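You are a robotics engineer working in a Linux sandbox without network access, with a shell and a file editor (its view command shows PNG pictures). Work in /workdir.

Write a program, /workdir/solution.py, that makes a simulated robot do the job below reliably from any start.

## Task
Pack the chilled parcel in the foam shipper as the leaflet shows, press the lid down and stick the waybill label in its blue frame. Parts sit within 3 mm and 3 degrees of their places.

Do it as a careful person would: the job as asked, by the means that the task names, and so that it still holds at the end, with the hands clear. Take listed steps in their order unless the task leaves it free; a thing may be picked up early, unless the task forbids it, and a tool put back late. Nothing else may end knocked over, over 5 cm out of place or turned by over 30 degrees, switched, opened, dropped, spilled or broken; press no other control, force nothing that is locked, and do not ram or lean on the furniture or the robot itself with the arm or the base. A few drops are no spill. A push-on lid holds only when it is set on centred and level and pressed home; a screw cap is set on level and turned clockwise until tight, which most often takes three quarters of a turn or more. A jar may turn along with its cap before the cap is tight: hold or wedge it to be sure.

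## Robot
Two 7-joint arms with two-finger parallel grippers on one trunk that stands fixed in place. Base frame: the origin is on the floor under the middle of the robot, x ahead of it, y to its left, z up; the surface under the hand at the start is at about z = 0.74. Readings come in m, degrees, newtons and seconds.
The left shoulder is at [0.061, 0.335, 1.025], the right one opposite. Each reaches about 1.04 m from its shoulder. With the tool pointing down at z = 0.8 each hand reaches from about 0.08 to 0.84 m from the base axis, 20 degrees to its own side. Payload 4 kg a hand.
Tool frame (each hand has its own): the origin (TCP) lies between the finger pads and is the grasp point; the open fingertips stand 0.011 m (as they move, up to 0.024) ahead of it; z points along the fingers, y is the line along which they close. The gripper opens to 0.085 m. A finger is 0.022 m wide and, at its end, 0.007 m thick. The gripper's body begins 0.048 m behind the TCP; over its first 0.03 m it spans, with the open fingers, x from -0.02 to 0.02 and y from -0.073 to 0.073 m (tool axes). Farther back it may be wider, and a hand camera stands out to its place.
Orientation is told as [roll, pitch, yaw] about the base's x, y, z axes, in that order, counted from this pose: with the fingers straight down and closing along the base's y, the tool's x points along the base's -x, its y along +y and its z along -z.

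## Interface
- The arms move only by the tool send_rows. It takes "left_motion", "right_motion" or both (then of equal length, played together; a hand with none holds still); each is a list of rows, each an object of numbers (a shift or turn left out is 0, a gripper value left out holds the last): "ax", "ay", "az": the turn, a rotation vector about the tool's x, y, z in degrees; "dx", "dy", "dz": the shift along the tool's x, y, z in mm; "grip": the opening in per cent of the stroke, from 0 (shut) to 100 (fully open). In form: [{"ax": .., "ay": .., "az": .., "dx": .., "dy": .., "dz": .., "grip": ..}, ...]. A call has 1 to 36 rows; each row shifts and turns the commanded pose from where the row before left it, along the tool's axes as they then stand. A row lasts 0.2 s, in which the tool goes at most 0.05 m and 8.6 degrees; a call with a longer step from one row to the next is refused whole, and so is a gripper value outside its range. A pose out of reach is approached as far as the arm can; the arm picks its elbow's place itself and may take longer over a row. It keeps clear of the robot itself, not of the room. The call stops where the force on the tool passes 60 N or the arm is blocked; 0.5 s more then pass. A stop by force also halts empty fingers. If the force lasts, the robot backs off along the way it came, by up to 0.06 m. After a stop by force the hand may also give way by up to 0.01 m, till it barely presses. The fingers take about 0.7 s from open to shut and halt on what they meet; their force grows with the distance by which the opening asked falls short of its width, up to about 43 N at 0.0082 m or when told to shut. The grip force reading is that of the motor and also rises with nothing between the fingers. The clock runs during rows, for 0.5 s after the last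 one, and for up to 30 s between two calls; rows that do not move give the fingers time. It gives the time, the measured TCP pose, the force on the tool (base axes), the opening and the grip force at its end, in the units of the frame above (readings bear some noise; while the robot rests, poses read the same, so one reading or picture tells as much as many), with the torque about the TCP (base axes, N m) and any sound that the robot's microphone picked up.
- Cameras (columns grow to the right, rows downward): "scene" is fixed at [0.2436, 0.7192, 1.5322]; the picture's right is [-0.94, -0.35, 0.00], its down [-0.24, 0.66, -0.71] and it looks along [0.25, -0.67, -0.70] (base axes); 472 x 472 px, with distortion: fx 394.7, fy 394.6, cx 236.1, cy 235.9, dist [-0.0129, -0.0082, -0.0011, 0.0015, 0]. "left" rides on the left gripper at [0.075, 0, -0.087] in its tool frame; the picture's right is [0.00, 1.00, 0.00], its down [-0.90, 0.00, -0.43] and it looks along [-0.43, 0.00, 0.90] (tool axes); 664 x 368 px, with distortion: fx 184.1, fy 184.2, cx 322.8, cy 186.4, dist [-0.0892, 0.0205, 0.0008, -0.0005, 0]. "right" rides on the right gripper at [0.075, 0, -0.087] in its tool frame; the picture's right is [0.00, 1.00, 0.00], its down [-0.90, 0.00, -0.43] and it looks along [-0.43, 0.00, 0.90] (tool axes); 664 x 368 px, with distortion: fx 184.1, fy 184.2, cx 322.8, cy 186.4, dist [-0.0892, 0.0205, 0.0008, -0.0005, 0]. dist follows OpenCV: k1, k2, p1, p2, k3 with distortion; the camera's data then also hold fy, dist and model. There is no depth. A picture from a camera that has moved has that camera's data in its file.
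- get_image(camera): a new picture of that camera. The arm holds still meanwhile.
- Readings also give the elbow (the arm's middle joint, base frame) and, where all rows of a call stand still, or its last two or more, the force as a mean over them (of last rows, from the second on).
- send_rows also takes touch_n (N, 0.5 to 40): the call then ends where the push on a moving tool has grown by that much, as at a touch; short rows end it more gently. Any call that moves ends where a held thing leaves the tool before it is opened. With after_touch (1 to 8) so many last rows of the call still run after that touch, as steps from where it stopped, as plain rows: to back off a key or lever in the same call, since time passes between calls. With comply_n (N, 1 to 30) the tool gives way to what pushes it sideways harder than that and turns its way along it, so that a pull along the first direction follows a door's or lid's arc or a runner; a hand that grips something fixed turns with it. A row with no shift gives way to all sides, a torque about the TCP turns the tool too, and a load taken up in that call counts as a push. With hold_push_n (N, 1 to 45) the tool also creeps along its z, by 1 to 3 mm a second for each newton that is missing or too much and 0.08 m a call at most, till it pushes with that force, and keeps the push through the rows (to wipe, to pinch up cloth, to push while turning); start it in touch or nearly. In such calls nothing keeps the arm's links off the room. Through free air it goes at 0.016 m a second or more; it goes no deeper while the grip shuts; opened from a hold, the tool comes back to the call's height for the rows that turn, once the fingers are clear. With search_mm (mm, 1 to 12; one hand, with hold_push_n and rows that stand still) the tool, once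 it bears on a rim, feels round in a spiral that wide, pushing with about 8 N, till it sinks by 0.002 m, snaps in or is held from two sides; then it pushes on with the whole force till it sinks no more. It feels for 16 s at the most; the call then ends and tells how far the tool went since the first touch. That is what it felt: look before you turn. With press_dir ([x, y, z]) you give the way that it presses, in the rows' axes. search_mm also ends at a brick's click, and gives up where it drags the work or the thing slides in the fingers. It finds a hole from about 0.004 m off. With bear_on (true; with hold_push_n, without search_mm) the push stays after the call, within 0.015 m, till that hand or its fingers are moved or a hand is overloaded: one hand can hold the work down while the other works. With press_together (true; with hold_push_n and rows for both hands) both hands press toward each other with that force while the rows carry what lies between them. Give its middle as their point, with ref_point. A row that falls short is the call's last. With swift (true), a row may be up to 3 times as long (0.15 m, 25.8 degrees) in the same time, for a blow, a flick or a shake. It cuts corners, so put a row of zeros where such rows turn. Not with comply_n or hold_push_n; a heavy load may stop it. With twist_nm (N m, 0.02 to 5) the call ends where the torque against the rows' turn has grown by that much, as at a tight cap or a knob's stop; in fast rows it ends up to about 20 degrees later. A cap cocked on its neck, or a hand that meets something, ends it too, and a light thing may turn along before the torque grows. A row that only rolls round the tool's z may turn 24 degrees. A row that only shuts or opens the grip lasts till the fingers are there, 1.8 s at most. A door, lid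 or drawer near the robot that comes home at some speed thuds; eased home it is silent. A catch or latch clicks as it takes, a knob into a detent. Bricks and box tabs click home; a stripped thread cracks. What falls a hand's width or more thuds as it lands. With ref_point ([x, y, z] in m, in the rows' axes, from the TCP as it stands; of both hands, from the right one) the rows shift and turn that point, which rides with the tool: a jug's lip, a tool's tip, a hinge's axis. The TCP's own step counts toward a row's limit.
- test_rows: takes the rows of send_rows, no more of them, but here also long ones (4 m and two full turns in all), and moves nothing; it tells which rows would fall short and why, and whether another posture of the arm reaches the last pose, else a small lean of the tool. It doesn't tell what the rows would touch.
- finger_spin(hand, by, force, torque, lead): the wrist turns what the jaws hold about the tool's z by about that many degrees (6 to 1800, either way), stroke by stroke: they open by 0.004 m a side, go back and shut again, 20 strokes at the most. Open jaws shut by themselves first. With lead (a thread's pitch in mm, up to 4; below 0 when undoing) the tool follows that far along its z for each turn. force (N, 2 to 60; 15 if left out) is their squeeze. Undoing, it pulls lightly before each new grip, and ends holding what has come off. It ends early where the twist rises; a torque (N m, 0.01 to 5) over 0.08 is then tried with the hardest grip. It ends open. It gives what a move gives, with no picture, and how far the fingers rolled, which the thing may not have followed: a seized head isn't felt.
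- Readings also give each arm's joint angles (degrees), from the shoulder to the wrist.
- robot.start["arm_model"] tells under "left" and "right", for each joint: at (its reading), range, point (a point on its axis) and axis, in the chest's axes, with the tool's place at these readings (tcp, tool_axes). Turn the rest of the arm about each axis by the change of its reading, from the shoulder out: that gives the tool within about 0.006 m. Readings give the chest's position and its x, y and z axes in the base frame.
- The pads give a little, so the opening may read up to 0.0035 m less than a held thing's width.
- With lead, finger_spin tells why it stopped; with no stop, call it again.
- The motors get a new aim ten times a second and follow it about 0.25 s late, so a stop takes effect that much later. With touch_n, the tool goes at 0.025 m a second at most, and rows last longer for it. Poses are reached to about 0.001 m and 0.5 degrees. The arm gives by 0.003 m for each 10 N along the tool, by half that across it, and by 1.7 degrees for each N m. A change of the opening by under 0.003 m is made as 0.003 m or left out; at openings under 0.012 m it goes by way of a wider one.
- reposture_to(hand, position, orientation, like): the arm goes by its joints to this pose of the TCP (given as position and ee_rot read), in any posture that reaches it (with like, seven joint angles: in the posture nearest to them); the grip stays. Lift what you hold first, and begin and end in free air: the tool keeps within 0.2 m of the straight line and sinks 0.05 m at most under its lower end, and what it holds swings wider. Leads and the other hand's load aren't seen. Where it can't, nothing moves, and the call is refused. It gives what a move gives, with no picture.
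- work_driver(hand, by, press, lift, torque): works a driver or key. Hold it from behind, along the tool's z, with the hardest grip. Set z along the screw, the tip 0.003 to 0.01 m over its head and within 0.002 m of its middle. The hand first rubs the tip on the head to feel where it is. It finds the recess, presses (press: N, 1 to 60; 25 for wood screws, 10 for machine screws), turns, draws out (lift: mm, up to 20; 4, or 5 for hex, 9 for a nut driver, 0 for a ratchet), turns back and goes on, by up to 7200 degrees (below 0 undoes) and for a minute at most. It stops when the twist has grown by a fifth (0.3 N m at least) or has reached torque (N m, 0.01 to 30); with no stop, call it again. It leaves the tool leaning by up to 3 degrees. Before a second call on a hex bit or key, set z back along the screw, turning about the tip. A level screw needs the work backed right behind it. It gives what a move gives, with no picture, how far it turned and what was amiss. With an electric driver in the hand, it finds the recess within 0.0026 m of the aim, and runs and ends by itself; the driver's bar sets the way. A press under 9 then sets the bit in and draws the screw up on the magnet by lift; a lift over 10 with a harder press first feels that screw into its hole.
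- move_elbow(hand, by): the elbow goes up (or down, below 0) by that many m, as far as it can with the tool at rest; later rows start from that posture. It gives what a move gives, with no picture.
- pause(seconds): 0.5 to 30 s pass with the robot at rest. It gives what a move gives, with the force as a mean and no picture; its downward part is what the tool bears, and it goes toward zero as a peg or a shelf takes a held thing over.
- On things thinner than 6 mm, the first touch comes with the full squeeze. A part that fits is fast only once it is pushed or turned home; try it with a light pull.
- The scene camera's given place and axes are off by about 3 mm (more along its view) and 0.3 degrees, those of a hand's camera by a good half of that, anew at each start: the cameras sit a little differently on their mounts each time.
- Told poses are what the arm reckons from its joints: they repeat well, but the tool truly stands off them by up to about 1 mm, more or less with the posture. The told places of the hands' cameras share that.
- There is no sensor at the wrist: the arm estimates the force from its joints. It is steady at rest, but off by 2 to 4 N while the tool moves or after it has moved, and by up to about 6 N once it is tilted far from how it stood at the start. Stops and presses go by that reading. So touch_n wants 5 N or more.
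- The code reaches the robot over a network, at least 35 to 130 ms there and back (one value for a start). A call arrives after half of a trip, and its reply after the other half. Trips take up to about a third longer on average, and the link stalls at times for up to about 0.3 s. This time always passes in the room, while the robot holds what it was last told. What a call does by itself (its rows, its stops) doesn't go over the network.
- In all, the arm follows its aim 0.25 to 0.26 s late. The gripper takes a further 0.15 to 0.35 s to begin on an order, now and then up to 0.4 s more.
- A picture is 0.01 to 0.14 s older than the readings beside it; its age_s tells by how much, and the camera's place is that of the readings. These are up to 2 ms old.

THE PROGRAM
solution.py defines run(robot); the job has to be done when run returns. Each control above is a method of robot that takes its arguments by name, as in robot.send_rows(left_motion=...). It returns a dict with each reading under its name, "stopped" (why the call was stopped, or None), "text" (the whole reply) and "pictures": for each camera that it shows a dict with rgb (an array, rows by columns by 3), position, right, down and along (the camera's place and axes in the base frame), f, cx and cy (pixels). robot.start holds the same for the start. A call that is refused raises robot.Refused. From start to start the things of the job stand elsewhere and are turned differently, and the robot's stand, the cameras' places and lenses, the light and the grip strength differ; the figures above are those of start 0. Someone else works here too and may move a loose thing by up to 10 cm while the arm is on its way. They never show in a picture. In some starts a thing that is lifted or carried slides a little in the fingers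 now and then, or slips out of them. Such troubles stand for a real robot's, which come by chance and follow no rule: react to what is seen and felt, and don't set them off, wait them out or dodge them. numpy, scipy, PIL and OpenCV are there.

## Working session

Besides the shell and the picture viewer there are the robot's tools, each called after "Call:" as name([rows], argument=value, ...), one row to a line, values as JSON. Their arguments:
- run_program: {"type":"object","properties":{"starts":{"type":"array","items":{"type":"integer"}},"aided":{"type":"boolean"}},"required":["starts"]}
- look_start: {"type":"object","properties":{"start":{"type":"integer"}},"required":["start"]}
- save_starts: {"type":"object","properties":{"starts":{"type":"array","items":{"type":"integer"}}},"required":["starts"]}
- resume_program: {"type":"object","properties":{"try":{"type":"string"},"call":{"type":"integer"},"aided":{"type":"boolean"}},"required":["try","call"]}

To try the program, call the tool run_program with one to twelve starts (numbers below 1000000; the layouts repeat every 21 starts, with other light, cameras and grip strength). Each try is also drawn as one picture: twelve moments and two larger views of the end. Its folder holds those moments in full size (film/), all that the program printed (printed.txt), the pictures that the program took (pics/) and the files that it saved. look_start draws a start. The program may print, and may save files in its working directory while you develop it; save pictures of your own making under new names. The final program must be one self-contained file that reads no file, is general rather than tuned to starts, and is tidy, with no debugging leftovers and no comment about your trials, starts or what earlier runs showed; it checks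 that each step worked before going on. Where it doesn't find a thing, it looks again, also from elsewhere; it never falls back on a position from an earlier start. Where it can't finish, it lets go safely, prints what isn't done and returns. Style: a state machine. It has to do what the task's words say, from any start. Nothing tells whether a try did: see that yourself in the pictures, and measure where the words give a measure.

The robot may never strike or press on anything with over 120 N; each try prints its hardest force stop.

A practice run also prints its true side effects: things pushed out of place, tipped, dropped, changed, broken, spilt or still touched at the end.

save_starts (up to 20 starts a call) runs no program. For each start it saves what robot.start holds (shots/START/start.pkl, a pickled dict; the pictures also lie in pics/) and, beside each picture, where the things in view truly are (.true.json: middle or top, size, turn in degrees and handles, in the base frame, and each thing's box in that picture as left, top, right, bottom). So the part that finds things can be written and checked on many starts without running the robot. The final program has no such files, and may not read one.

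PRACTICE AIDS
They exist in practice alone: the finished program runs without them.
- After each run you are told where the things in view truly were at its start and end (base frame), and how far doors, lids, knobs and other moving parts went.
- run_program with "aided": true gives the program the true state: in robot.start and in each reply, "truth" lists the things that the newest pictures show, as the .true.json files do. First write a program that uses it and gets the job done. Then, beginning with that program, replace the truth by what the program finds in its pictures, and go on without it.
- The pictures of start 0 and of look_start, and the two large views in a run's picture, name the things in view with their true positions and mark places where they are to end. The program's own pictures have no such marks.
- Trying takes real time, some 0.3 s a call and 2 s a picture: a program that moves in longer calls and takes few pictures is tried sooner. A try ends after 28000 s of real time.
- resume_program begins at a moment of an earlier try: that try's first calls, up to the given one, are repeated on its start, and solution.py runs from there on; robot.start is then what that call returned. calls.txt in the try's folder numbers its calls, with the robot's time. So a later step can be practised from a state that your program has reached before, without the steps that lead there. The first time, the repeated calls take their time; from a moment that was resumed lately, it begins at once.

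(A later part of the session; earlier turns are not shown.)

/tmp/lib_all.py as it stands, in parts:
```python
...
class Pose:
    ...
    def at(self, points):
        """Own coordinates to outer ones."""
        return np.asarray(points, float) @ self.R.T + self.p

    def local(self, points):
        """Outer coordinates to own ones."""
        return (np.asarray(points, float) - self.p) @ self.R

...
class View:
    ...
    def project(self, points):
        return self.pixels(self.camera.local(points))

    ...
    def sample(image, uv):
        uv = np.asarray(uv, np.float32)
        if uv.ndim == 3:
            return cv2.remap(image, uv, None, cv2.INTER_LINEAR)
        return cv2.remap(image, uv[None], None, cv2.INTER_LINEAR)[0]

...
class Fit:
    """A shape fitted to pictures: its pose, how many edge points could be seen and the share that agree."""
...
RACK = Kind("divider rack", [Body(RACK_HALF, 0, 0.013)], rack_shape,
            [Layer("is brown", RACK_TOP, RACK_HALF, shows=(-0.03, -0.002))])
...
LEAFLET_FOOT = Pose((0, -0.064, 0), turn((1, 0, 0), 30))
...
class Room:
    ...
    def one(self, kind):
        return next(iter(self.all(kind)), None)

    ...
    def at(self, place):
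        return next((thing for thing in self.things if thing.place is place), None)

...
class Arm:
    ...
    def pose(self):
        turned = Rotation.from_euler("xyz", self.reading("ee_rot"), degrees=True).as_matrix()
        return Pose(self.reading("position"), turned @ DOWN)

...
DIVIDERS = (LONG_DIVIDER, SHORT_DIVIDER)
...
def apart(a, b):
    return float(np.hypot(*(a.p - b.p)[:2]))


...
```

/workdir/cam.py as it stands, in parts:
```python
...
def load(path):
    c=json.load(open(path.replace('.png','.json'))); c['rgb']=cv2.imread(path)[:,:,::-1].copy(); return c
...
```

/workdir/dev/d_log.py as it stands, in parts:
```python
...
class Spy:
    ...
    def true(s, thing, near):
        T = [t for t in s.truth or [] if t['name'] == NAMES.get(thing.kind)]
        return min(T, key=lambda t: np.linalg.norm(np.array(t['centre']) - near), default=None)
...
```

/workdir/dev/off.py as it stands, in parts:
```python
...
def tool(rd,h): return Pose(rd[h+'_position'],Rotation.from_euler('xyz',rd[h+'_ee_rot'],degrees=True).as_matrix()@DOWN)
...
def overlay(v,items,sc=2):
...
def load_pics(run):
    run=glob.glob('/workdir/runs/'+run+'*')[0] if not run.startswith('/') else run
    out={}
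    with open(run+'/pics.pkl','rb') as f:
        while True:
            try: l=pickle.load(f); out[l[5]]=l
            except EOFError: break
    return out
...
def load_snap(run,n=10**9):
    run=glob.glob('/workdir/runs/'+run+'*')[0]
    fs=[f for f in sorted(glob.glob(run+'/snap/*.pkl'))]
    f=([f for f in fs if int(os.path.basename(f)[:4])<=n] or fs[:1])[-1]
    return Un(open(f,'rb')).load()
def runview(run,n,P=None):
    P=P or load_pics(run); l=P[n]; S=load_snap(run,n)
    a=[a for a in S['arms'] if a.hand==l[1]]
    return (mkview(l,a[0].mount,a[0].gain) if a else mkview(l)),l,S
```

```bash
cd /workdir && sed -n 230,470p src/p70_job.py; cat mk.sh lg.sh; cat dev/d_log.py dev/x12.py dev/off.py
```

```text
        plan = self.plan
        if not plan or plan.arm.opening > 0:
            return False
        if plan.thing.kind is LID:
            return 0.03 < plan.arm.width < 0.075
        return max(-0.005, -0.5 * plan.grasp.width) < plan.arm.width - plan.grasp.width < 0.003

    def carry(self):
        plan, arm, room = self.plan, self.plan.arm, self.room
        above = plan.put(room).raised(room.highest(plan.thing) + HEADROOM - plan.target(room).p[2])
        if plan.thing.kind is LID:
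            across = above.R[:, 1] * np.sign(above.R[:, 1] @ (plan.pick().p - above.p) or 1)
            above = above.moved(0.14 * across)
        arm.travel(arm.within_reach(above), room, plan)
        if not self.holding():
            raise Setback(f"the {plan.thing.kind.name} has slipped out")
        view = arm.look()
        self.check_hold(view)
        view.hide(plan.held_corners())
        if plan.place.packed and not self.sight_shipper(view):
            return self.seek_shipper
        return self.set_lid if plan.thing.kind is LID else self.insert

    def check_hold(self, view):
        """Notes how the thing sits in the fingers if it has slid."""
        plan, tool = self.plan, self.plan.arm.pose
        held, (x, y, _) = tool @ plan.in_hand, tool.R.T
        free = freedoms(("shift", x, 0.002), ("shift", y, 0.001), ("shift", UP, 0.008), ("turn", y, 6))
        free[-1, :3] = np.cross(free[-1, 3:], held.p - tool.p)
        fit = max((Fit(plan.held_kind().shape, held.raised(-sunk), [view], free, reaches=(6, 4, 2, 2))
                   for sunk in (0, 0.008, 0.016)), key=lambda fit: round(fit.share, 1))
        if fit.good(0.7) and fit.pose.angle_to(held) > 5:
            plan.in_hand = tool.inv() @ fit.pose
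        elif fit.good(0.7) and held.p[2] - fit.pose.p[2] > 0.004:
            plan.in_hand = tool.inv() @ held.at_height(fit.pose.p[2])

    def line_up(self, entry):
        """Brings the held thing over its place and down to the entry. Gives by how much the aim must lead."""
        arm = self.plan.arm
        if apart(arm.aim, entry) > 0.004 or arm.aim.angle_to(entry) > 2:
            arm.go(arm.within_reach(entry.at_height(max(arm.aim.p[2], entry.p[2] + 0.015))))
        if not arm.line(entry, 0.005, touch_n=8):
            raise Setback("it met something above its place")
        return arm.settle(entry).p - entry.p

    def insert(self):
        plan, arm, room = self.plan, self.plan.arm, self.room
        put, bias = plan.put(room), room.one(SHIPPER).pose.R @ plan.place.bias
        rim = TABLE + LIP - plan.target(room).p[2] if plan.place.packed else 0.0
        put = put.moved(self.line_up(put.moved(bias).raised(rim + 0.005)))
        corners = [arm.aim]
        if plan.place.packed:
            corners += [put.moved(bias).raised(rim - 0.006), put.raised(rim - 0.012), put.raised(0.006)]
        path = [pose for a, b in zip(corners, corners[1:]) for pose in between(a, b, 0.004)]
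        arm.follow(path + between(corners[-1], put.raised(-0.01), 0.002), touch_n=8)
        if not self.holding() or arm.pose.p[2] > put.p[2] + 0.012:
            raise Setback(f"the {plan.thing.kind.name} doesn't go in")
        return self.let_go

    def set_lid(self):
        """A squeezed lid is too narrow for the shipper: it is set on the bottles' caps and sinks as it is let go."""
        plan, arm = self.plan, self.plan.arm
        put, end = plan.put(self.room), plan.target(self.room).R[:, 0] * np.sign(plan.grasp.tool.p[0])
        put = put.moved(-0.0007 * end)
        put = put.moved(self.line_up(put.raised(CAPS - LEDGE + 0.008)))
        arm.line(put.raised(CAPS - LEDGE + 0.001 if plan.held_kind() is SQUEEZED_LID else 0.0), 0.003, touch_n=8)
        return self.let_go

    def let_go(self):
        plan, arm, room = self.plan, self.plan.arm, self.room
        plan.thing.pose = plan.target(room)
        plan.thing.place = plan.place if plan.place.packed else None
        arm.grip(plan.grasp.release)
        clear = arm.aim.raised(plan.grasp.depth + 0.008)
        above = arm.within_reach(clear.at_height(room.highest() + 0.06))
        arm.follow(between(arm.aim, clear, 0.012) + between(clear, above, 0.03))
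        arm.grip(FULL_OPENING)
        return self.inspect_lid if plan.thing.kind is LID else self.inspect

    def inspect(self):
        plan, view = self.plan, self.plan.arm.look()
        self.sight_shipper(view)
        fit = Fit(plan.thing.kind.shape, plan.thing.pose, [view], IN_SHIPPER, reaches=(6, 3, 2))
        return self.choose

    def inspect_lid(self):
        arm, lid = self.arms[0], self.room.one(LID)
        axes = hand_axes(bearing(arm.aim.R[:, 0]))
        arm.go(arm.within_reach(Pose(lid.pose.p - 0.03 * axes[:, 0], axes).at_height(0.95)), opening=FULL_OPENING)
        view = arm.look()
        fit = Fit(LID.shape, lid.pose, [view], ANYHOW, reaches=(8, 4, 2, 2))
        proud = fit.pose.at(slab(SHIPPER_HALF, 0, 0))[:, 2].max() - lid.pose.p[2]
        if fit.good(0.7) and proud < 0.005 and apart(fit.pose, lid.pose) < (0.012 if self.lid_pressed else 0.005):
            self.sight_shipper(view)
            return self.choose
        lid.place, lid.pose, self.lid_pressed = None, Pose.flat(*fit.pose.p, fit.pose.yaw), False
        raise Setback("the lid isn't seated")

    def press(self, spots, forces):
        """Presses straight down on each spot of the lid with the shut fingertips."""
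        room, options = self.room, []
        for arm, side in itertools.product(self.arms, range(0, 360, 30)):
            pads = [Pose(spot + UP * tip_ahead(0), hand_axes(room.one(LID).pose.yaw + side)) for spot in spots]
            cost = sum(effort(room, arm, pad.raised(0.02), 0.0, None) for pad in pads) / len(pads)
            options.append((cost + self.arms.index(arm) + arm.aim.angle_to(pads[0]) / 90 + (side % 90 > 0), arm, pads))
        _, arm, pads = min(options, key=lambda option: option[0])
        self.use(arm)
        arm.travel(pads[0].raised(0.03), room, opening=0)
        for pad, force in zip(pads, forces):
            over = pad.at_height(max(arm.aim.p[2], pad.p[2] + 0.012))
            arm.follow(between(arm.aim, over, 0.04) + between(over, pad.raised(0.002), 0.008))
            arm.follow([arm.aim] * 9, hold_push_n=force)
            firm = arm.reading("contact_force")[2] > 0.6 * force and -0.025 < arm.pose.p[2] - pad.p[2] < 0.006
            arm.line(arm.aim.at_height(pad.p[2] + 0.035), 0.015)
            if not firm:
                raise Setback("the fingers found nothing firm to press")

    def press_lid(self):
        self.press(self.room.one(LID).pose.at([(x, 0, LID_TOP) for x in (0, 0.06, -0.06)]), (35, 18, 18))
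        self.lid_pressed = True
        return self.inspect_lid

    # ---- the label

    def sight_label(self):
        """Finds the label on its feeder and learns its print."""
        room, label = self.room, self.room.one(LABEL)
        arm = min(self.arms, key=lambda arm: np.linalg.norm(arm.kinematics.shoulder - label.pose.p))
        self.use(arm)
        arm.travel(arm.within_reach(label.pose @ Pose((-0.09, 0, 0.06), hand_axes(0, 30))), room, opening=FULL_OPENING)
        view = arm.look()
        if not self.locate(label, [view]):
            room.things.remove(label)
            raise Setback("the label isn't on its feeder")
        moved, room.dispenser = apart(label.pose, room.dispenser) > 0.015, label.pose
        if moved:
            return self.sight_label
        self.print, self.label_plan = Print(view, label.pose), label_plan(room, self.arms)
        if not self.label_plan:
            raise Setback("the label can't be reached")
        return self.pinch_label

    def pinch_label(self):
        room, arm, label = self.room, self.label_plan.arm, self.room.one(LABEL)
        pinch = label.pose @ self.label_plan.pinch
        before = pinch.moved(-0.03 * label.pose.R[:, 0])
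        self.use(arm)
        arm.travel(before, room, opening=LABEL_OPENING)
        if not arm.line(pinch, 0.006, touch_n=10):
            raise Setback("the fingers met the feeder")
        arm.settle(pinch)
        arm.grip(0)
        if arm.width > 0.003:
            raise Setback("the fingers caught the feeder")
        arm.go(pinch.raised(0.03), 0.005)
        arm.go(arm.within_reach(before.raised(0.17)), 0.015)
        return self.lay_label

    def lay_label(self):
        """One hand lays the label in the frame and shifts it as the other hand's camera tells."""
        room, plan, arm = self.room, self.label_plan, self.label_plan.arm
        watcher = self.arms[1]
        arm.travel(plan.frame(room) @ plan.laying[0].raised(0.025), room)
        post = lookout(room, watcher, plan.frame(room).at([0.035, 0, 0]), [plan.frame(room) @ pose for pose in plan.laying[::4]])
        if post:
            watcher.travel(post, room, opening=FULL_OPENING)
            self.sight_shipper(watcher.look())
        shift = Pose()
        for _ in range(4):
            path = [plan.frame(room) @ shift @ pose for pose in plan.laying]
            if not arm.follow(between(arm.aim, path[0], 0.015) + path[1:]):
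                raise Setback("the label didn't come down")
            view = (watcher if post else arm).look()
            self.sight_shipper(view)
            pose, score = self.print.match(view, plan.frame(room), 0.012)
            dlog('label', score, np.round(1000 * plan.frame(room).local(pose.p), 1), round(wrap(pose.yaw - plan.frame(room).yaw), 1))
            p2, s2 = self.print.match(arm.look(), plan.frame(room), 0.012); dlog('own', s2, np.round(1000 * plan.frame(room).local(p2.p), 1), round(wrap(p2.yaw - plan.frame(room).yaw), 1))
            if score < 0.5:
                raise Setback("the label isn't seen on the lid")
            error = plan.frame(room).inv() @ pose
            if np.linalg.norm(error.p) < 0.0014 and abs(error.yaw) < 1.2:
                break
            shift = error.inv() @ shift
            arm.follow(path[-2::-1])
        else:
            raise Setback("the label doesn't come to lie in its frame")
        return self.release_label

    def release_label(self):
        room, arm, label = self.room, self.label_plan.arm, self.room.one(LABEL)
        label.pose, label.place = self.label_plan.frame(room), LABEL_PLACE
        arm.grip(0.012)
        arm.line(arm.aim.moved(-0.04 * arm.aim.R[:, 2]), 0.005)
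        arm.lift(0.06)
        pose, score = self.print.match(self.arms[1].look(), label.pose)
        dlog('label', score, np.round(1000 * label.pose.local(pose.p), 1), round(wrap(pose.yaw - label.pose.yaw), 1))
        self.arms.reverse()
        return self.choose

    def press_label(self):
        label = self.room.one(LABEL).pose
        self.press(label.at([(x, y, 0) for x in (0, 0.026, 0.052, -0.026, -0.052) for y in (0, 0.034, -0.034)]),
                   itertools.repeat(12))
        self.label_pressed = True
        return self.choose

    def finish(self):
        arm, label = self.arms[0], self.room.one(LABEL)
        axes = hand_axes(bearing(arm.aim.R[:, 0]), 30)
        arm.travel(Pose(label.pose.p - 0.09 * unit(axes[:, 0] * [1, 1, 0]) + 0.08 * UP, axes), self.room, opening=FULL_OPENING)
        view = arm.look()
        self.sight_shipper(view)
        pose, score = self.print.match(view, label.pose)
        dlog('label', score, np.round(1000 * label.pose.local(pose.p), 1), round(wrap(pose.yaw - label.pose.yaw), 1))
        return None

    # ---- when a step has failed

    def recover(self):
        arm, plan = self.arms[0], self.plan
        if self.holding():
            arm.lift(max(0.02, self.room.highest(plan.thing) + HEADROOM - plan.held_corners()[:, 2].min()))
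            return self.carry
        if plan:
            arm.grip(plan.grasp.opening)
        arm.lift(max(0.02, 0.95 - arm.aim.p[2]))
        arm.grip(FULL_OPENING)
        if not all(arm.calibrated for arm in self.arms) or not self.room.one(RACK):
            return self.survey
        self.link.robot.get_image(camera="scene")
        return self.seek if plan and not plan.thing.place else self.choose

    def give_up(self):
        print("gave up")


def run(robot):
    Job(robot).run()
#!/bin/bash
# development build: mk.sh [extra files]
cd /workdir; cat src/p*.py dev/d_log.py "$@" > solution.py; python3 -m py_compile solution.py
#!/bin/bash
# lg.sh run [from [to]] : compact log
f=$(ls -d /workdir/runs/$1*|head -1)/log.txt
sed 's/ q \[[^]]*\]//; s/ \[0.273, 0.156, 0.0[0-9]*\]//; s/; the commanded pose.*//' $f | cut -c1-${W:-170} | sed -n "${2:-1},${3:-\$}p"


# ================= development wrapper (not part of the final program) =================
import pickle, time, traceback, os, sys
_LOG = open('log.txt', 'w', buffering=1)
def dlog(*a): print(*a, file=_LOG)
NAMES = {SHIPPER: 'foam shipper', LID: 'foam lid', LABEL: 'waybill label', CHILLI: 'chilli sauce bottle', HONEY: 'honey bottle',
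         BRICK: 'ice brick', LONG_DIVIDER: 'long divider', SHORT_DIVIDER: 'short divider'}
def r1(v, k=1000): return np.round(np.array(v) * k, 1).tolist()
class Spy:
    def __init__(s, robot, n0=0):
        s._r, s.Refused, s.start, s.n, s.truth, s.pics, s.state, s.job = robot, robot.Refused, robot.start, n0, robot.start.get('truth'), [], '', None
        s.first = {}
    def __getattr__(s, name):
        f = getattr(s._r, name)
        def call(**kw):
            r = f(**kw); s.n += 1
            if name == 'get_image':
                s.truth = r.get('truth')
                s.pics.append((s.state, kw['camera'], r['pictures'][kw['camera']], {k: v for k, v in s.job.link.readings.items() if k not in ('pictures', 'truth', 'arm_model')}, s.truth, s.n))
                with open('pics.pkl', 'ab') as fh: pickle.dump(s.pics.pop(), fh)
                s.report(kw['camera'])
            elif name == 'test_rows':
                if 'fall short' in r['text']: dlog('  #%d test' % s.n, r['text'][:230])
            else:
                h = kw.get('hand') or ('left' if 'left_motion' in kw else 'right')
                if h + '_position' in r:
                    extra = [l for l in r['text'].split('\n') if l and not any(l.startswith(k) for k in ('clock', 'left_', 'right_', 'chest', 'left joints', 'right joints'))]
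                    dlog('  #%d t%.1f %s %s n%d' % (s.n, r['clock'], name[:5], h[0], len(kw.get(h + '_motion', []))), r[h + '_position'], 'F', r[h + '_contact_force'], 'w', r[h + '_gripper_width'], r[h + '_grasp_force'],
                         'q', np.round(r[h + '_joint angles']).astype(int).tolist(), ' '.join(extra)[:200])
            return r
        return call
    def true(s, thing, near):
        T = [t for t in s.truth or [] if t['name'] == NAMES.get(thing.kind)]
        return min(T, key=lambda t: np.linalg.norm(np.array(t['centre']) - near), default=None)
    def report(s, cam):
        job = s.job; plan = job.plan
        msg = '  #%d pic %s' % (s.n, cam)
        if s.truth and not plan and job.room.one(LID) and job.room.one(LID).place:
            T = {t['name']: t for t in s.truth}; a, b = T.get('waybill label'), T.get('foam lid')
            if a and b:
                fr = job.label_plan.frame(job.room).R if job.label_plan else np.eye(3)
                msg += ' | label-lid %s yaw %.1f tilt %s z %s lid tilt %s' % (r1((np.array(a['centre']) - b['centre']) @ fr), wrap(a['yaw'] + 90 - b['yaw'], 180), a['tilt'], a['foot_top_z'], b['tilt'])
        if s.truth and s.state in ('recover', 'seek'): tr(s, NAMES.get(plan.thing.kind) if plan else '')
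        if s.truth and plan:
            th = plan.thing; held = s.state in ('carry', 'insert', 'take', 'seek_shipper') 
            pose = plan.arm.pose @ plan.in_hand if held else th.pose
            mid = pose.at([0, 0, th.kind.height / 2]); t = s.true(th, mid)
            if t:
                frame = plan.arm.pose.R if held else job.room.one(SHIPPER).pose.R if th.place else np.eye(3)
                yaw = wrap(t['yaw'] + (90 if th.kind in (BRICK, LABEL) else 0) - pose.yaw, 180) if th.kind.period else 0
                msg += ' | true-believed %s %s yaw %.1f tilt %s' % ('tool' if held else 'box' if th.place else 'base', r1((np.array(t['centre']) - mid) @ frame), yaw, t['tilt'])
            sh = job.room.one(SHIPPER); t = s.true(sh, sh.pose.p)
            if t: msg += ' | shipper %s %.1f' % (r1((np.array(t['centre']) - sh.pose.p)[:2]), wrap(t['yaw'] - sh.pose.yaw, 180))
        dlog(msg)
_fit_init = Fit.__init__
def _fit(self, shape, guess, *a, **k):
    _fit_init(self, shape, guess, *a, **k)
    fr = sys._getframe(1)
    if fr.f_code.co_name == '<genexpr>': fr = sys._getframe(2)
    caller = fr.f_code.co_name
    if caller not in ('find', '<listcomp>', 'racked'):
        R = fr.f_locals['tool'].R if caller == 'check_hold' else np.eye(3)
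        if caller == 'check_hold': guess = fr.f_locals['held']
        dlog('     fit[%s] share %.2f n%d shift %s turn %.1f' % (caller, self.share, self.seen, r1((self.pose.p - guess.p) @ R), self.pose.angle_to(guess)))
Fit.__init__ = _fit
KIND_LIST = [SHIPPER, LID, LABEL, RACK, CHILLI, HONEY, BRICK, LONG_DIVIDER, SHORT_DIVIDER]
class Pk(pickle.Pickler):
    def persistent_id(s, o):
        if isinstance(o, Kind): return ('kind', o.name)
        if isinstance(o, Place) and o in PACKING: return ('place', PACKING.index(o))
        if o is LABEL_PLACE: return ('labelplace', 0)
        if isinstance(o, View): return ('none', 0)
        if isinstance(o, Link): return ('link', 0)
        if type(o).__name__ in ('Pose', 'Thing', 'Room', 'Arm', 'Kinematics', 'Plan', 'Grasp', 'Place') and False: return None
class Un(pickle.Unpickler):
    def persistent_load(s, p): return [k for k in KIND_LIST if k.name == p[1]][0] if p[0] == 'kind' else PACKING[p[1]] if p[0] == 'place' else LABEL_PLACE if p[0] == 'labelplace' else None if p[0] == 'none' else s.link
    def find_class(s, m, n): return globals()[n] if n in globals() and isinstance(globals()[n], type) else super().find_class(m, n)
def snapshot(job, state, n):
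    import types
    mod = sys.modules.setdefault(Pose.__module__, types.ModuleType(Pose.__module__))
    for k, v in globals().items():
        if isinstance(v, type) and v.__module__ == Pose.__module__: setattr(mod, k, v)
    os.makedirs('snap', exist_ok=True)
    with open('snap/%04d_%s.pkl' % (n, state), 'wb') as f:
        Pk(f).dump({k: v for k, v in job.__dict__.items() if not callable(v)})
RESUME = None; STOP_AT = None; HOOK = None
def run(robot):
    spy = Spy(robot)
    if RESUME:
        spy.n = int(os.path.basename(RESUME[0]).split('_')[0])
        job = Job.__new__(Job); link = Link(spy); u = Un(open(RESUME[0], 'rb')); u.link = link
        job.__dict__.update(dict(views={}, label_plan=None, print=None, lid_pressed=False, label_pressed=False, surveys=1)); job.__dict__.update(u.load()); job.link = link
        for a in job.arms: a.calibrated = True
    else:
        job = Job(spy)
    spy.job = job
    def traced(name):
        f = getattr(Job, name)
        def state():
            spy.state = name; t0 = time.process_time()
            p = job.plan
            dlog('== %s #%d t%.1f %s' % (name, spy.n, job.link.readings.get('clock', 0), ('%s %s pitch %d lean %d depth %d cost %.0f' % (p.thing.kind.name, p.arm.hand, np.degrees(np.arcsin(p.grasp.tool.R[2, 0])), p.grasp.tipped.tilt, p.grasp.depth * 1000, p.cost)) if p and name == 'approach' else ''))
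            if name in SNAP_STATES: snapshot(job, name, spy.n)
            if STOP_AT and STOP_AT(job, name): return None
            try:
                return f(job)
            except Setback as e:
                dlog('!! setback', e); raise
        state.__name__ = name
        return state
    for name in STATE_NAMES:
        if hasattr(Job, name): setattr(job, name, traced(name))
    try:
        if HOOK: HOOK(job, spy)
        else: job.run(getattr(job, RESUME[1])) if RESUME else job.run()
    except Exception:
        dlog(traceback.format_exc()); print(traceback.format_exc()[-600:])
    dlog('== end t%.1f' % job.link.readings.get('clock', 0))
STATE_NAMES = 'survey take_stock seek choose approach take carry insert set_lid let_go inspect inspect_lid press_lid recover seek_shipper sight_label pinch_label lay_label release_label press_label finish give_up'.split()
SNAP_STATES = 'choose recover seek pinch_label lay_label'.split()
def tr(spy, *names):
    for t in spy.truth or []:
        if t['name'] in names: dlog('     truth', t['name'], t['centre'], 'yaw', t['yaw'], 'tilt', t['tilt'], t['foot_top_z'], t['size'])
def snap_path(run, n):
    import glob
    return glob.glob('/workdir/runs/%s/snap/%04d_*.pkl' % (run, n))[0]
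def relink(job, spy):
    job.link = Link(spy)
    for a in job.arms: a.link = job.link
RESUME=(snap_path('009_start3',257),'choose')
MOST_SETBACKS=1
def STOP_AT(job,name): return name=='press_lid'
def pull(job,spy,h=0.006):
    room=job.room; lid=room.one(LID); arm=job.arms[0]
    gs=[(effort(room,arm,lid.pose@g.tool,0.085,lid)+g.cost+arm.aim.angle_to(lid.pose@g.tool)/90,lid.pose@g.tool) for g in GRASPS[LID]]
    g=min(gs,key=lambda x:x[0])[1]
    arm.travel(g.raised(0.04),room,opening=FULL_OPENING); arm.line(g,0.01); arm.settle(g); arm.grip(0); arm.follow([arm.aim]); a=arm.aim
    arm.line(a.raised(h),0.003); arm.follow([arm.aim]*2); dlog('PULL',arm.reading('contact_force'),arm.reading('ft_torque'),arm.width)
    arm.look(); tr(spy,'foam lid','foam shipper')
    arm.line(a,0.003); arm.grip(FULL_OPENING); arm.line(g.raised(0.04))
    return arm.width
def HOOK(job,spy):
    job.run(job.choose)
    lid=job.room.one(LID)
    for f in (10,16,22,28,34,40,45):
        job.press(lid.pose.at([(0,0,LID_TOP)]),(f,)); dlog('FORCE',f)
        pull(job,spy)
import glob,pickle,time,sys,os,json
_src=''.join(open(f).read() for f in sorted(glob.glob('/workdir/src/p*.py')))
open('/tmp/lib_all.py','w').write(_src)
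sys.path.insert(0,'/tmp')
from lib_all import *
np.set_printoptions(precision=4,suppress=True,linewidth=160)
DOWN=np.diag([-1.0,1.0,-1.0])
def tool(rd,h): return Pose(rd[h+'_position'],Rotation.from_euler('xyz',rd[h+'_ee_rot'],degrees=True).as_matrix()@DOWN)
def mkview(l,mount=None,gain=1.0):
    v=View(l[2],mount,gain)
    if l[1]!='scene': v.hide_fingers(tool(l[3],l[1]),l[3][l[1]+'_gripper_width'])
    return v
def gain_of(ls):
    c=np.vstack([mkview(l).table_colours() for l in ls])
    return TABLE_COLOUR/np.median(c,0)
def tpose(t):
    yaw=t['yaw']+(90 if t['name'] in('ice brick','waybill label') else 0)
    return Pose.flat(t['centre'][0],t['centre'][1],t['foot_top_z'][0],yaw)
def start_truth(s):
    out=[]
    for c in ('scene','left','right'):
        for t in json.load(open(f'/workdir/shots/{s%21}/pics/000_{c}.true.json'))['things']:
            if not any(o['name']==t['name'] and o['centre']==t['centre'] for o in out): out.append(t)
    return out
def overlay(v,items,sc=2):
    im=cv2.resize(np.clip(v.rgb,0,255).astype(np.uint8)[...,::-1].copy(),None,fx=sc,fy=sc,interpolation=cv2.INTER_CUBIC)
    m=cv2.resize(v.clear,None,fx=sc,fy=sc,interpolation=cv2.INTER_NEAREST)<0.5
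    im[m]=(im[m]*0.7+np.array([0,60,0])).astype(np.uint8)
    for shape,pose in items:
        for e in shape(pose.local(v.camera.p)):
            if len(e.points):
                for u in v.project(pose.at(e.points)):
                    cv2.circle(im,(int((u[0]+.5)*sc),int((u[1]+.5)*sc)),1,(255,0,255),-1)
    return im
KINDS={'foam shipper':SHIPPER,'foam lid':LID,'waybill label':LABEL,'chilli sauce bottle':CHILLI,'honey bottle':HONEY,'ice brick':BRICK}
def load_pics(run):
    run=glob.glob('/workdir/runs/'+run+'*')[0] if not run.startswith('/') else run
    out={}
    with open(run+'/pics.pkl','rb') as f:
        while True:
            try: l=pickle.load(f); out[l[5]]=l
            except EOFError: break
    return out
class Un(pickle.Unpickler):
    def persistent_load(s,p): return [k for k in (SHIPPER,LID,LABEL,RACK,CHILLI,HONEY,BRICK,LONG_DIVIDER,SHORT_DIVIDER) if k.name==p[1]][0] if p[0]=='kind' else PACKING[p[1]] if p[0]=='place' else LABEL_PLACE if p[0]=='labelplace' else None
    def find_class(s,m,n): return globals()[n] if n in globals() and isinstance(globals()[n],type) else super().find_class(m,n)
def load_snap(run,n=10**9):
    run=glob.glob('/workdir/runs/'+run+'*')[0]
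    fs=[f for f in sorted(glob.glob(run+'/snap/*.pkl'))]
    f=([f for f in fs if int(os.path.basename(f)[:4])<=n] or fs[:1])[-1]
    return Un(open(f,'rb')).load()
def runview(run,n,P=None):
    P=P or load_pics(run); l=P[n]; S=load_snap(run,n)
    a=[a for a in S['arms'] if a.hand==l[1]]
    return (mkview(l,a[0].mount,a[0].gain) if a else mkview(l)),l,S
```

View /workdir/start0/pics/000_scene.png

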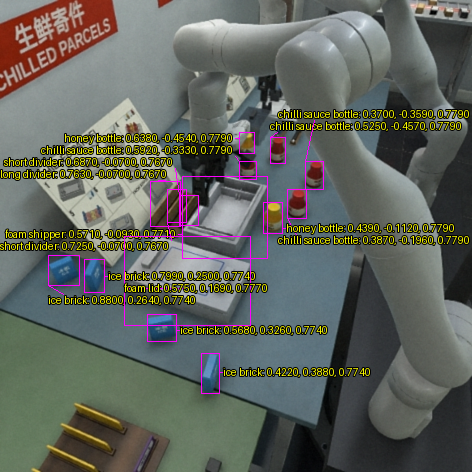

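```bash
cd /workdir && ls runs | tail -30; ls dev; cat dev/ev2.py dev/ev3.py dev/show.py dev/crop.py; python3 -c "
import json
for t in json.load(open('shots/0/pics/000_scene.true.json'))['things']: print(t)
"; nproc
```

```text
009_start5
009_start8
010_start3
011_start3
012_start3
013_start3
014_start3
015_start3
016_start3
017_start3
018_start3
019_start3
020_start3
021_start3
022_start3
023_start3
024_start3
025_start21
025_start22
025_start27
025_start29
025_start30
025_start31
025_start32
025_start33
025_start35
025_start37
025_start39
025_start40
026_start3
crop.py
d_arm.py
d_log.py
d_model.py
e1.py
e2.py
e3.py
e4.py
e5.py
ev2.py
ev3.py
lidscale.py
meas1.py
off.py
pull.py
r1.py
show.py
stat1.py
t1.py
t2.py
t3.py
t4.py
t5.py
t6.py
t7.py
t8.py
t9.py
x1.py
x10.py
x11.py
x12.py
x2.py
x3.py
x4.py
x5.py
x6.py
x7.py
x8.py
x9.py
xlib.py
xlib2.py
from off import *
import re
NM={'long divider':LONG_DIVIDER,'short divider':SHORT_DIVIDER,'chilli sauce bottle':CHILLI,'honey bottle':HONEY,'ice brick':BRICK}
for d in sum([sorted(glob.glob('/workdir/runs/%s*'%r),key=lambda d:int(d.split('start')[1])) for r in sys.argv[1:]],[]):
    if not os.path.exists(d+'/pics.pkl'): print(d,'no pics'); continue
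    P=load_pics(d); log=open(d+'/log.txt').read(); dev={}; lab=lid=None
    for n,l in P.items():
        T=l[4] or []; N={t['name']:t for t in T}; sh=N.get('foam shipper')
        if l[0]=='pulltest': break
        if 'waybill label' in N and 'foam lid' in N:
            a,b=N['waybill label'],N['foam lid']; lab=(np.round(tpose(b).local(a['centre'])[:2]*1000,1).tolist(),wrap(a['yaw']+90-b['yaw'],180))
        if not sh: continue
        if 'foam lid' in N: lid=(np.round((tpose(sh).local(N['foam lid']['centre'])-[0,0,0.091])*1000,1).tolist(),N['foam lid']['tilt'])
        if 'S' not in dev: dev['S']=sh['yaw']
        F=tpose(sh)
        if abs(wrap(F.yaw-dev['S']))>90: F=F@Pose.flat(0,0,0,180)
        for t in T:
            k=NM.get(t['name'])
            if not k: continue
            q=F.local(t['centre'])
            for i,p in enumerate(PACKING):
                e=q-p.pose.at([0,0,k.height/2])
                if p.kind is k and np.hypot(*e[:2])<0.02 and abs(e[2])<0.02:
                    dev[i]=(np.linalg.norm(e)*1000,np.round(e*1000,1).tolist(),abs(wrap(tpose(t).yaw-F.yaw-p.pose.yaw,180)) if k.period else 0,t['tilt'],t['name'])
    dev.pop('S',None); w=max(dev.values(),default=None)
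    pull=re.findall(r'truth foam shipper .*? tilt (\S+) (\[.*?\])',log.split('== pulltest')[1]) if '== pulltest' in log else None
    print(os.path.basename(d),'t',re.findall(r'== end t(\S+)',log),'parts',len(dev),'worst %.1f %s %s'%(w[0],w[1],w[4][:5]) if w else '','ang',max((max(v[2],v[3]) for v in dev.values()),default=0),'lid',lid,'label',lab,'pull',pull and pull[-1],'repos',log.count(' repos '))
    for m in re.findall(r'!! setback (.*)',log): print('      !',m[:100])
    if 'Traceback' in log: print(log[log.index('Traceback'):][-400:])
# disturbance events: slides in hand, slip-outs, things moved
import sys,glob,re,numpy as np
for d in sum([sorted(glob.glob('/workdir/runs/%s*'%r),key=lambda d:int(d.split('start')[1])) for r in sys.argv[1:]],[]):
    try: L=open(d+'/log.txt').read().split('\n')
    except: continue
    ev=[];what='';st='';seen=False;picks=0
    for l in L:
        m=re.match(r'== (\w+) #\d+ t\S+ ?(.*)',l)
        if m:
            st=m[1]
            if st=='approach': what=m[2].split(' left')[0].split(' right')[0][:9]; seen=False
            if st=='take': picks+=1
        m=re.search(r'true-believed tool (\[.*?\]) yaw (\S+) tilt (\d+)',l)
        if m and not seen:
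            v=np.array(eval(m[1]))
            if np.linalg.norm(v)>3.5 or int(m[3])>2: ev.append('%s slid %s t%s'%(what,m[1],m[3])); seen=True
        m=re.search(r'true-believed base (\[.*?\]) yaw (\S+) tilt (\d+)',l)
        if m and st=='approach' and np.linalg.norm(eval(m[1]))>8 and not seen: ev.append('%s MOVED %s t%s'%(what,m[1],m[3])); seen=True
        m=re.search(r'shipper (\[.*?\]) (\S+)$',l)
        if m and np.linalg.norm(eval(m[1]))>8 and not any('SHIP' in e for e in ev): ev.append('SHIPPER %s in %s %s'%(m[1],st,what))
        if 'left the tool' in l and re.search(r'w 0\.0 ',l): ev.append('%s OUT in %s z%s'%(what,st,re.search(r'\[\S+ \S+ (\S+)\]',l)[1]))
    print(d.split('/')[-1],picks,'; '.join(ev)[:330])
# show.py out cols scale run:n,n,n [run:n ...]  (overlay of true poses if OV=1)
from off import *
ims=[]; sc=float(sys.argv[3])
for a in sys.argv[4:]:
    run,ns=a.split(':'); P=load_pics(run)
    for n in map(int,ns.split(',')):
        v,l,S=runview(run,n,P)
        if not os.environ.get('MASK'): v.clear[:]=1
        im=overlay(v,[],1); im=cv2.resize(im,None,fx=sc,fy=sc,interpolation=cv2.INTER_CUBIC)
        cv2.putText(im,'%s #%d %s %s'%(run,n,l[0],l[1]),(3,12),0,0.45,(0,255,255)); ims.append(im)
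c=int(sys.argv[2]); H=max(i.shape[0] for i in ims);W=max(i.shape[1] for i in ims)
ims=[cv2.copyMakeBorder(i,0,H-i.shape[0],0,W-i.shape[1],0) for i in ims]
while len(ims)%c: ims.append(np.zeros_like(ims[0]))
cv2.imwrite('/workdir/v/'+sys.argv[1]+'.png',np.vstack([np.hstack(ims[i:i+c]) for i in range(0,len(ims),c)]))
# crop.py out cols scale run:n:x0,y0,x1,y1[:rot] ...
from off import *
ims=[]; sc=float(sys.argv[3]); C={}
for a in sys.argv[4:]:
    p=a.split(':'); P=C.setdefault(p[0],None) or load_pics(p[0]); C[p[0]]=P; l=P[int(p[1])]
    x0,y0,x1,y1=map(int,p[2].split(','))
    im=np.asarray(l[2]['rgb'])[y0:y1,x0:x1,::-1].astype(np.float32)
    im=(255*(im/255)**float(os.environ.get('G',0.7))).astype(np.uint8)
    im=cv2.resize(im,None,fx=sc,fy=sc,interpolation=cv2.INTER_CUBIC)
    if len(p)>3: im=np.ascontiguousarray(np.rot90(im,int(p[3])))
    cv2.putText(im,'%s #%s'%(p[0],p[1]),(3,12),0,0.45,(0,255,255)); ims.append(im)
c=int(sys.argv[2]); H=max(i.shape[0] for i in ims);W=max(i.shape[1] for i in ims)
ims=[cv2.copyMakeBorder(i,0,H-i.shape[0],0,W-i.shape[1],0) for i in ims]
while len(ims)%c: ims.append(np.zeros_like(ims[0]))
cv2.imwrite('/workdir/v/'+sys.argv[1]+'.png',np.vstack([np.hstack(ims[i:i+c]) for i in range(0,len(ims),c)]))
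{'name': 'foam shipper', 'centre': [0.571, -0.093, 0.771], 'size': [0.273, 0.156, 0.063], 'yaw': -91.0, 'tilt': 0, 'foot_top_z': [0.74, 0.803], 'box': [182, 176, 267, 258]}
{'name': 'long divider', 'centre': [0.763, -0.07, 0.767], 'size': [0.179, 0.003, 0.044], 'yaw': -90.0, 'tilt': 0, 'foot_top_z': [0.745, 0.789], 'box': [150, 181, 180, 226]}
{'name': 'short divider', 'centre': [0.725, -0.07, 0.767], 'size': [0.118, 0.003, 0.044], 'yaw': -90.0, 'tilt': 0, 'foot_top_z': [0.745, 0.789], 'box': [167, 189, 186, 222]}
{'name': 'short divider', 'centre': [0.687, -0.07, 0.767], 'size': [0.118, 0.003, 0.044], 'yaw': -90.0, 'tilt': 0, 'foot_top_z': [0.745, 0.789], 'box': [179, 195, 198, 225]}
{'name': 'chilli sauce bottle', 'centre': [0.387, -0.196, 0.779], 'size': [0.052, 0.052, 0.078], 'yaw': 24.0, 'tilt': 0, 'foot_top_z': [0.74, 0.818], 'box': [287, 189, 306, 218]}
{'name': 'honey bottle', 'centre': [0.439, -0.112, 0.779], 'size': [0.052, 0.052, 0.078], 'yaw': 86.0, 'tilt': 0, 'foot_top_z': [0.74, 0.818], 'box': [263, 202, 282, 233]}
{'name': 'chilli sauce bottle', 'centre': [0.592, -0.333, 0.779], 'size': [0.052, 0.052, 0.078], 'yaw': -156.0, 'tilt': 0, 'foot_top_z': [0.74, 0.818], 'box': [239, 161, 256, 179]}
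{'name': 'chilli sauce bottle', 'centre': [0.525, -0.457, 0.779], 'size': [0.052, 0.052, 0.078], 'yaw': -10.0, 'tilt': 0, 'foot_top_z': [0.74, 0.818], 'box': [270, 137, 285, 163]}
{'name': 'honey bottle', 'centre': [0.638, -0.454, 0.779], 'size': [0.052, 0.052, 0.078], 'yaw': 58.0, 'tilt': 0, 'foot_top_z': [0.74, 0.818], 'box': [239, 132, 254, 153]}
{'name': 'chilli sauce bottle', 'centre': [0.37, -0.359, 0.779], 'size': [0.052, 0.052, 0.078], 'yaw': 145.0, 'tilt': 0, 'foot_top_z': [0.74, 0.818], 'box': [305, 161, 323, 189]}
{'name': 'ice brick', 'centre': [0.799, 0.25, 0.774], 'size': [0.019, 0.055, 0.068], 'yaw': 16.0, 'tilt': 0, 'foot_top_z': [0.74, 0.808], 'box': [84, 259, 104, 292]}
{'name': 'ice brick', 'centre': [0.568, 0.326, 0.774], 'size': [0.019, 0.055, 0.068], 'yaw': -56.0, 'tilt': 0, 'foot_top_z': [0.74, 0.808], 'box': [147, 314, 176, 341]}
{'name': 'ice brick', 'centre': [0.422, 0.388, 0.774], 'size': [0.019, 0.055, 0.068], 'yaw': -174.0, 'tilt': 0, 'foot_top_z': [0.74, 0.808], 'box': [201, 353, 219, 393]}
{'name': 'ice brick', 'centre': [0.88, 0.264, 0.774], 'size': [0.019, 0.055, 0.068], 'yaw': 146.0, 'tilt': 0, 'foot_top_z': [0.74, 0.808], 'box': [48, 255, 79, 285]}
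{'name': 'foam lid', 'centre': [0.575, 0.169, 0.777], 'size': [0.273, 0.156, 0.074], 'yaw': -1.0, 'tilt': 0, 'foot_top_z': [0.74, 0.814], 'box': [124, 236, 250, 325]}
{'name': 'waybill label', 'centre': [0.731, -0.323, 0.815], 'size': [0.092, 0.13, 0.0], 'yaw': -104.0, 'tilt': 0, 'foot_top_z': [0.815, 0.816]}
2
```

```bash
cd /workdir/dev && ls ../runs | tr '\n' ' '; cat > t10.py <<'EOF'
from off import *
ims=[]
for run in sys.argv[1:]:
    P=load_pics(run); S=load_snap(run,0); rack=S['room'].one(RACK).pose
    F=rack@LEAFLET_FOOT
    xs=np.arange(0.40,-0.30,-0.0012); zs=np.arange(0.33,0,-0.0012)
    G=np.stack(np.meshgrid(xs,[0.0],zs,indexing='ij'),-1)[:,0].transpose(1,0,2)
    best=None
    for n,l in P.items():
        if l[0]!='survey': continue
        v,_,_=runview(run,n,P); uv=v.project(F.at(G)); c=v.sample(v.clear,uv)
        sc=c.mean()*np.abs(np.diff(uv[...,0],axis=1)).mean()**0+0.0
        area=c.sum()/np.linalg.norm(v.camera.p-F.at([0.05,0,0.15]))**2
        if best is None or area>best[0]: best=(area,v.sample(v.rgb,uv))
    ims.append(np.clip(best[1],0,255).astype(np.uint8)[...,::-1])
while len(ims)%2: ims.append(ims[0]*0)
cv2.imwrite('../v/leaf.png',np.vstack([np.hstack(ims[i:i+2]) for i in range(0,len(ims),2)]))
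EOF
python3 t10.py 025_start21 025_start22 025_start27 025_start30 025_start31 025_start33 025_start35 025_start39
```

```text
002_start2 003_start2 004_start2 005_start3 006_start19 007_start0 007_start1 007_start12 007_start13 007_start14 007_start5 007_start6 007_start8 008_start0 008_start3 009_start0 009_start12 009_start19 009_start3 009_start5 009_start8 010_start3 011_start3 012_start3 013_start3 014_start3 015_start3 016_start3 017_start3 018_start3 019_start3 020_start3 021_start3 022_start3 023_start3 024_start3 025_start21 025_start22 025_start27 025_start29 025_start30 025_start31 025_start32 025_start33 025_start35 025_start37 025_start39 025_start40 026_start3 
```

View /workdir/v/leaf.png

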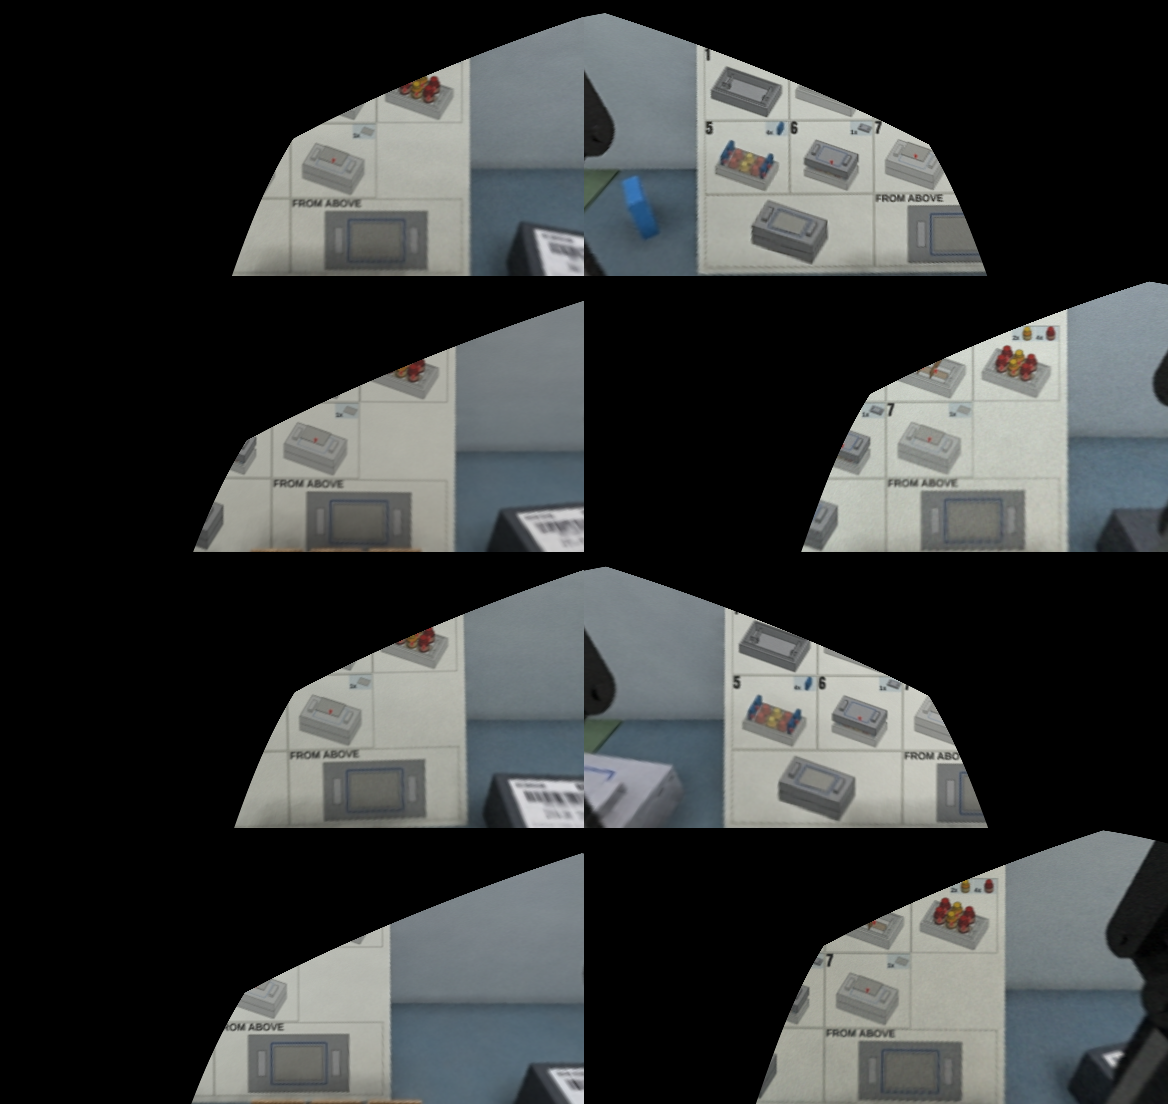

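```bash
cd /workdir/dev && python3 ev3.py 007 009 025; cat > t11.py <<'EOF'
from off import *
ims=[]
for run in sorted(glob.glob('/workdir/runs/025*')):
    P=load_pics(run)
    for n,l in P.items():
        if l[0]!='approach' or not l[4]: continue
        v,_,S=runview(run,n,P)
        D=[t for t in S['room'].things if t.kind in DIVIDERS and not t.place]
        tl=tool(l[3],l[1])
        D=[t for t in D if apart(t.pose,tl)<0.06]
        if not D: continue
        th=min(D,key=lambda t:abs(t.pose.local(tl.p)[1]))
        T=min([t for t in l[4] if t['name']==th.kind.name],key=lambda t:np.linalg.norm(np.array(t['centre'])-th.pose.p))
        f=Fit(th.kind.shape,th.pose,[v],reaches=(6,3,2))
        print(run[-7:],n,th.kind.name[:5],'prior',np.round(th.pose.local(T['centre'])[:2]*1000,1),'fit',np.round(f.pose.local(T['centre'])[:2]*1000,1),'%.2f'%f.share,f.seen, 'cam',np.round(th.pose.local(v.camera.p)*1000))
        if run.endswith('22'): ims.append(overlay(v,[(th.kind.shape,f.pose)],2)[:600,330:1000])
cv2.imwrite('../v/a.png',np.hstack(ims[:3]))
EOF
python3 t11.py
```

```text
009_start0 15 SHIPPER [-14.9, 37.5] in approach long divi
009_start3 14 SHIPPER [21.0, 1.6] in inspect lid
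009_start5 15 ice brick OUT in carry z0.9244; ice brick slid [-0.8, 0.2, 6.7] t1; lid slid [0.4, -3.2, 7.8] t1; SHIPPER [-21.4, -148.1] in press_lid lid
009_start8 14 
009_start12 14 ice brick MOVED [30.3, -13.4, 0.0] t0; SHIPPER [24.9, -7.6] in inspect lid
009_start19 0 
025_start21 15 honey bot MOVED [-29.8, 66.4, 0.0] t0; honey bot slid [-0.4, 0.5, 5.6] t0; chilli sa slid [0.5, 0.8, 5.7] t0; lid slid [-0.5, -0.7, 4.0] t2
025_start22 18 short div OUT in carry z0.894; short div slid [5.1, 0.0, -1.3] t0; honey bot OUT in take z0.8428; chilli sa slid [0.2, -0.1, 5.2] t0; lid slid [0.7, 1.5, -4.0] t3; lid slid [0.9, 1.5, -5.3] t2
025_start27 14 lid slid [1.4, 0.4, -5.1] t0
025_start29 0 
025_start30 15 
025_start31 1 long divi slid [-3.6, 0.1, 22.6] t1
025_start32 14 SHIPPER [-54.9, 54.6] in carry lid
025_start33 14 lid slid [0.4, -0.7, 0.6] t10
025_start35 14 
025_start37 14 SHIPPER [-50.1, 59.0] in carry lid
025_start39 8 chilli sa MOVED [19.5, -86.5, 0.0] t0
025_start40 14 Traceback (most recent call last):
  File "/workdir/dev/t11.py", line 7, in <module>
    v,_,S=runview(run,n,P)
          ~~~~~~~^^^^^^^^^
  File "/workdir/dev/off.py", line 53, in runview
    P=P or load_pics(run); l=P[n]; S=load_snap(run,n)
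                                     ~~~~~~~~~^^^^^^^
  File "/workdir/dev/off.py", line 48, in load_snap
    run=glob.glob('/workdir/runs/'+run+'*')[0]
        ~~~~~~~~~~~~~~~~~~~~~~~~~~~~~~~~~~~^^^
IndexError: list index out of range
```

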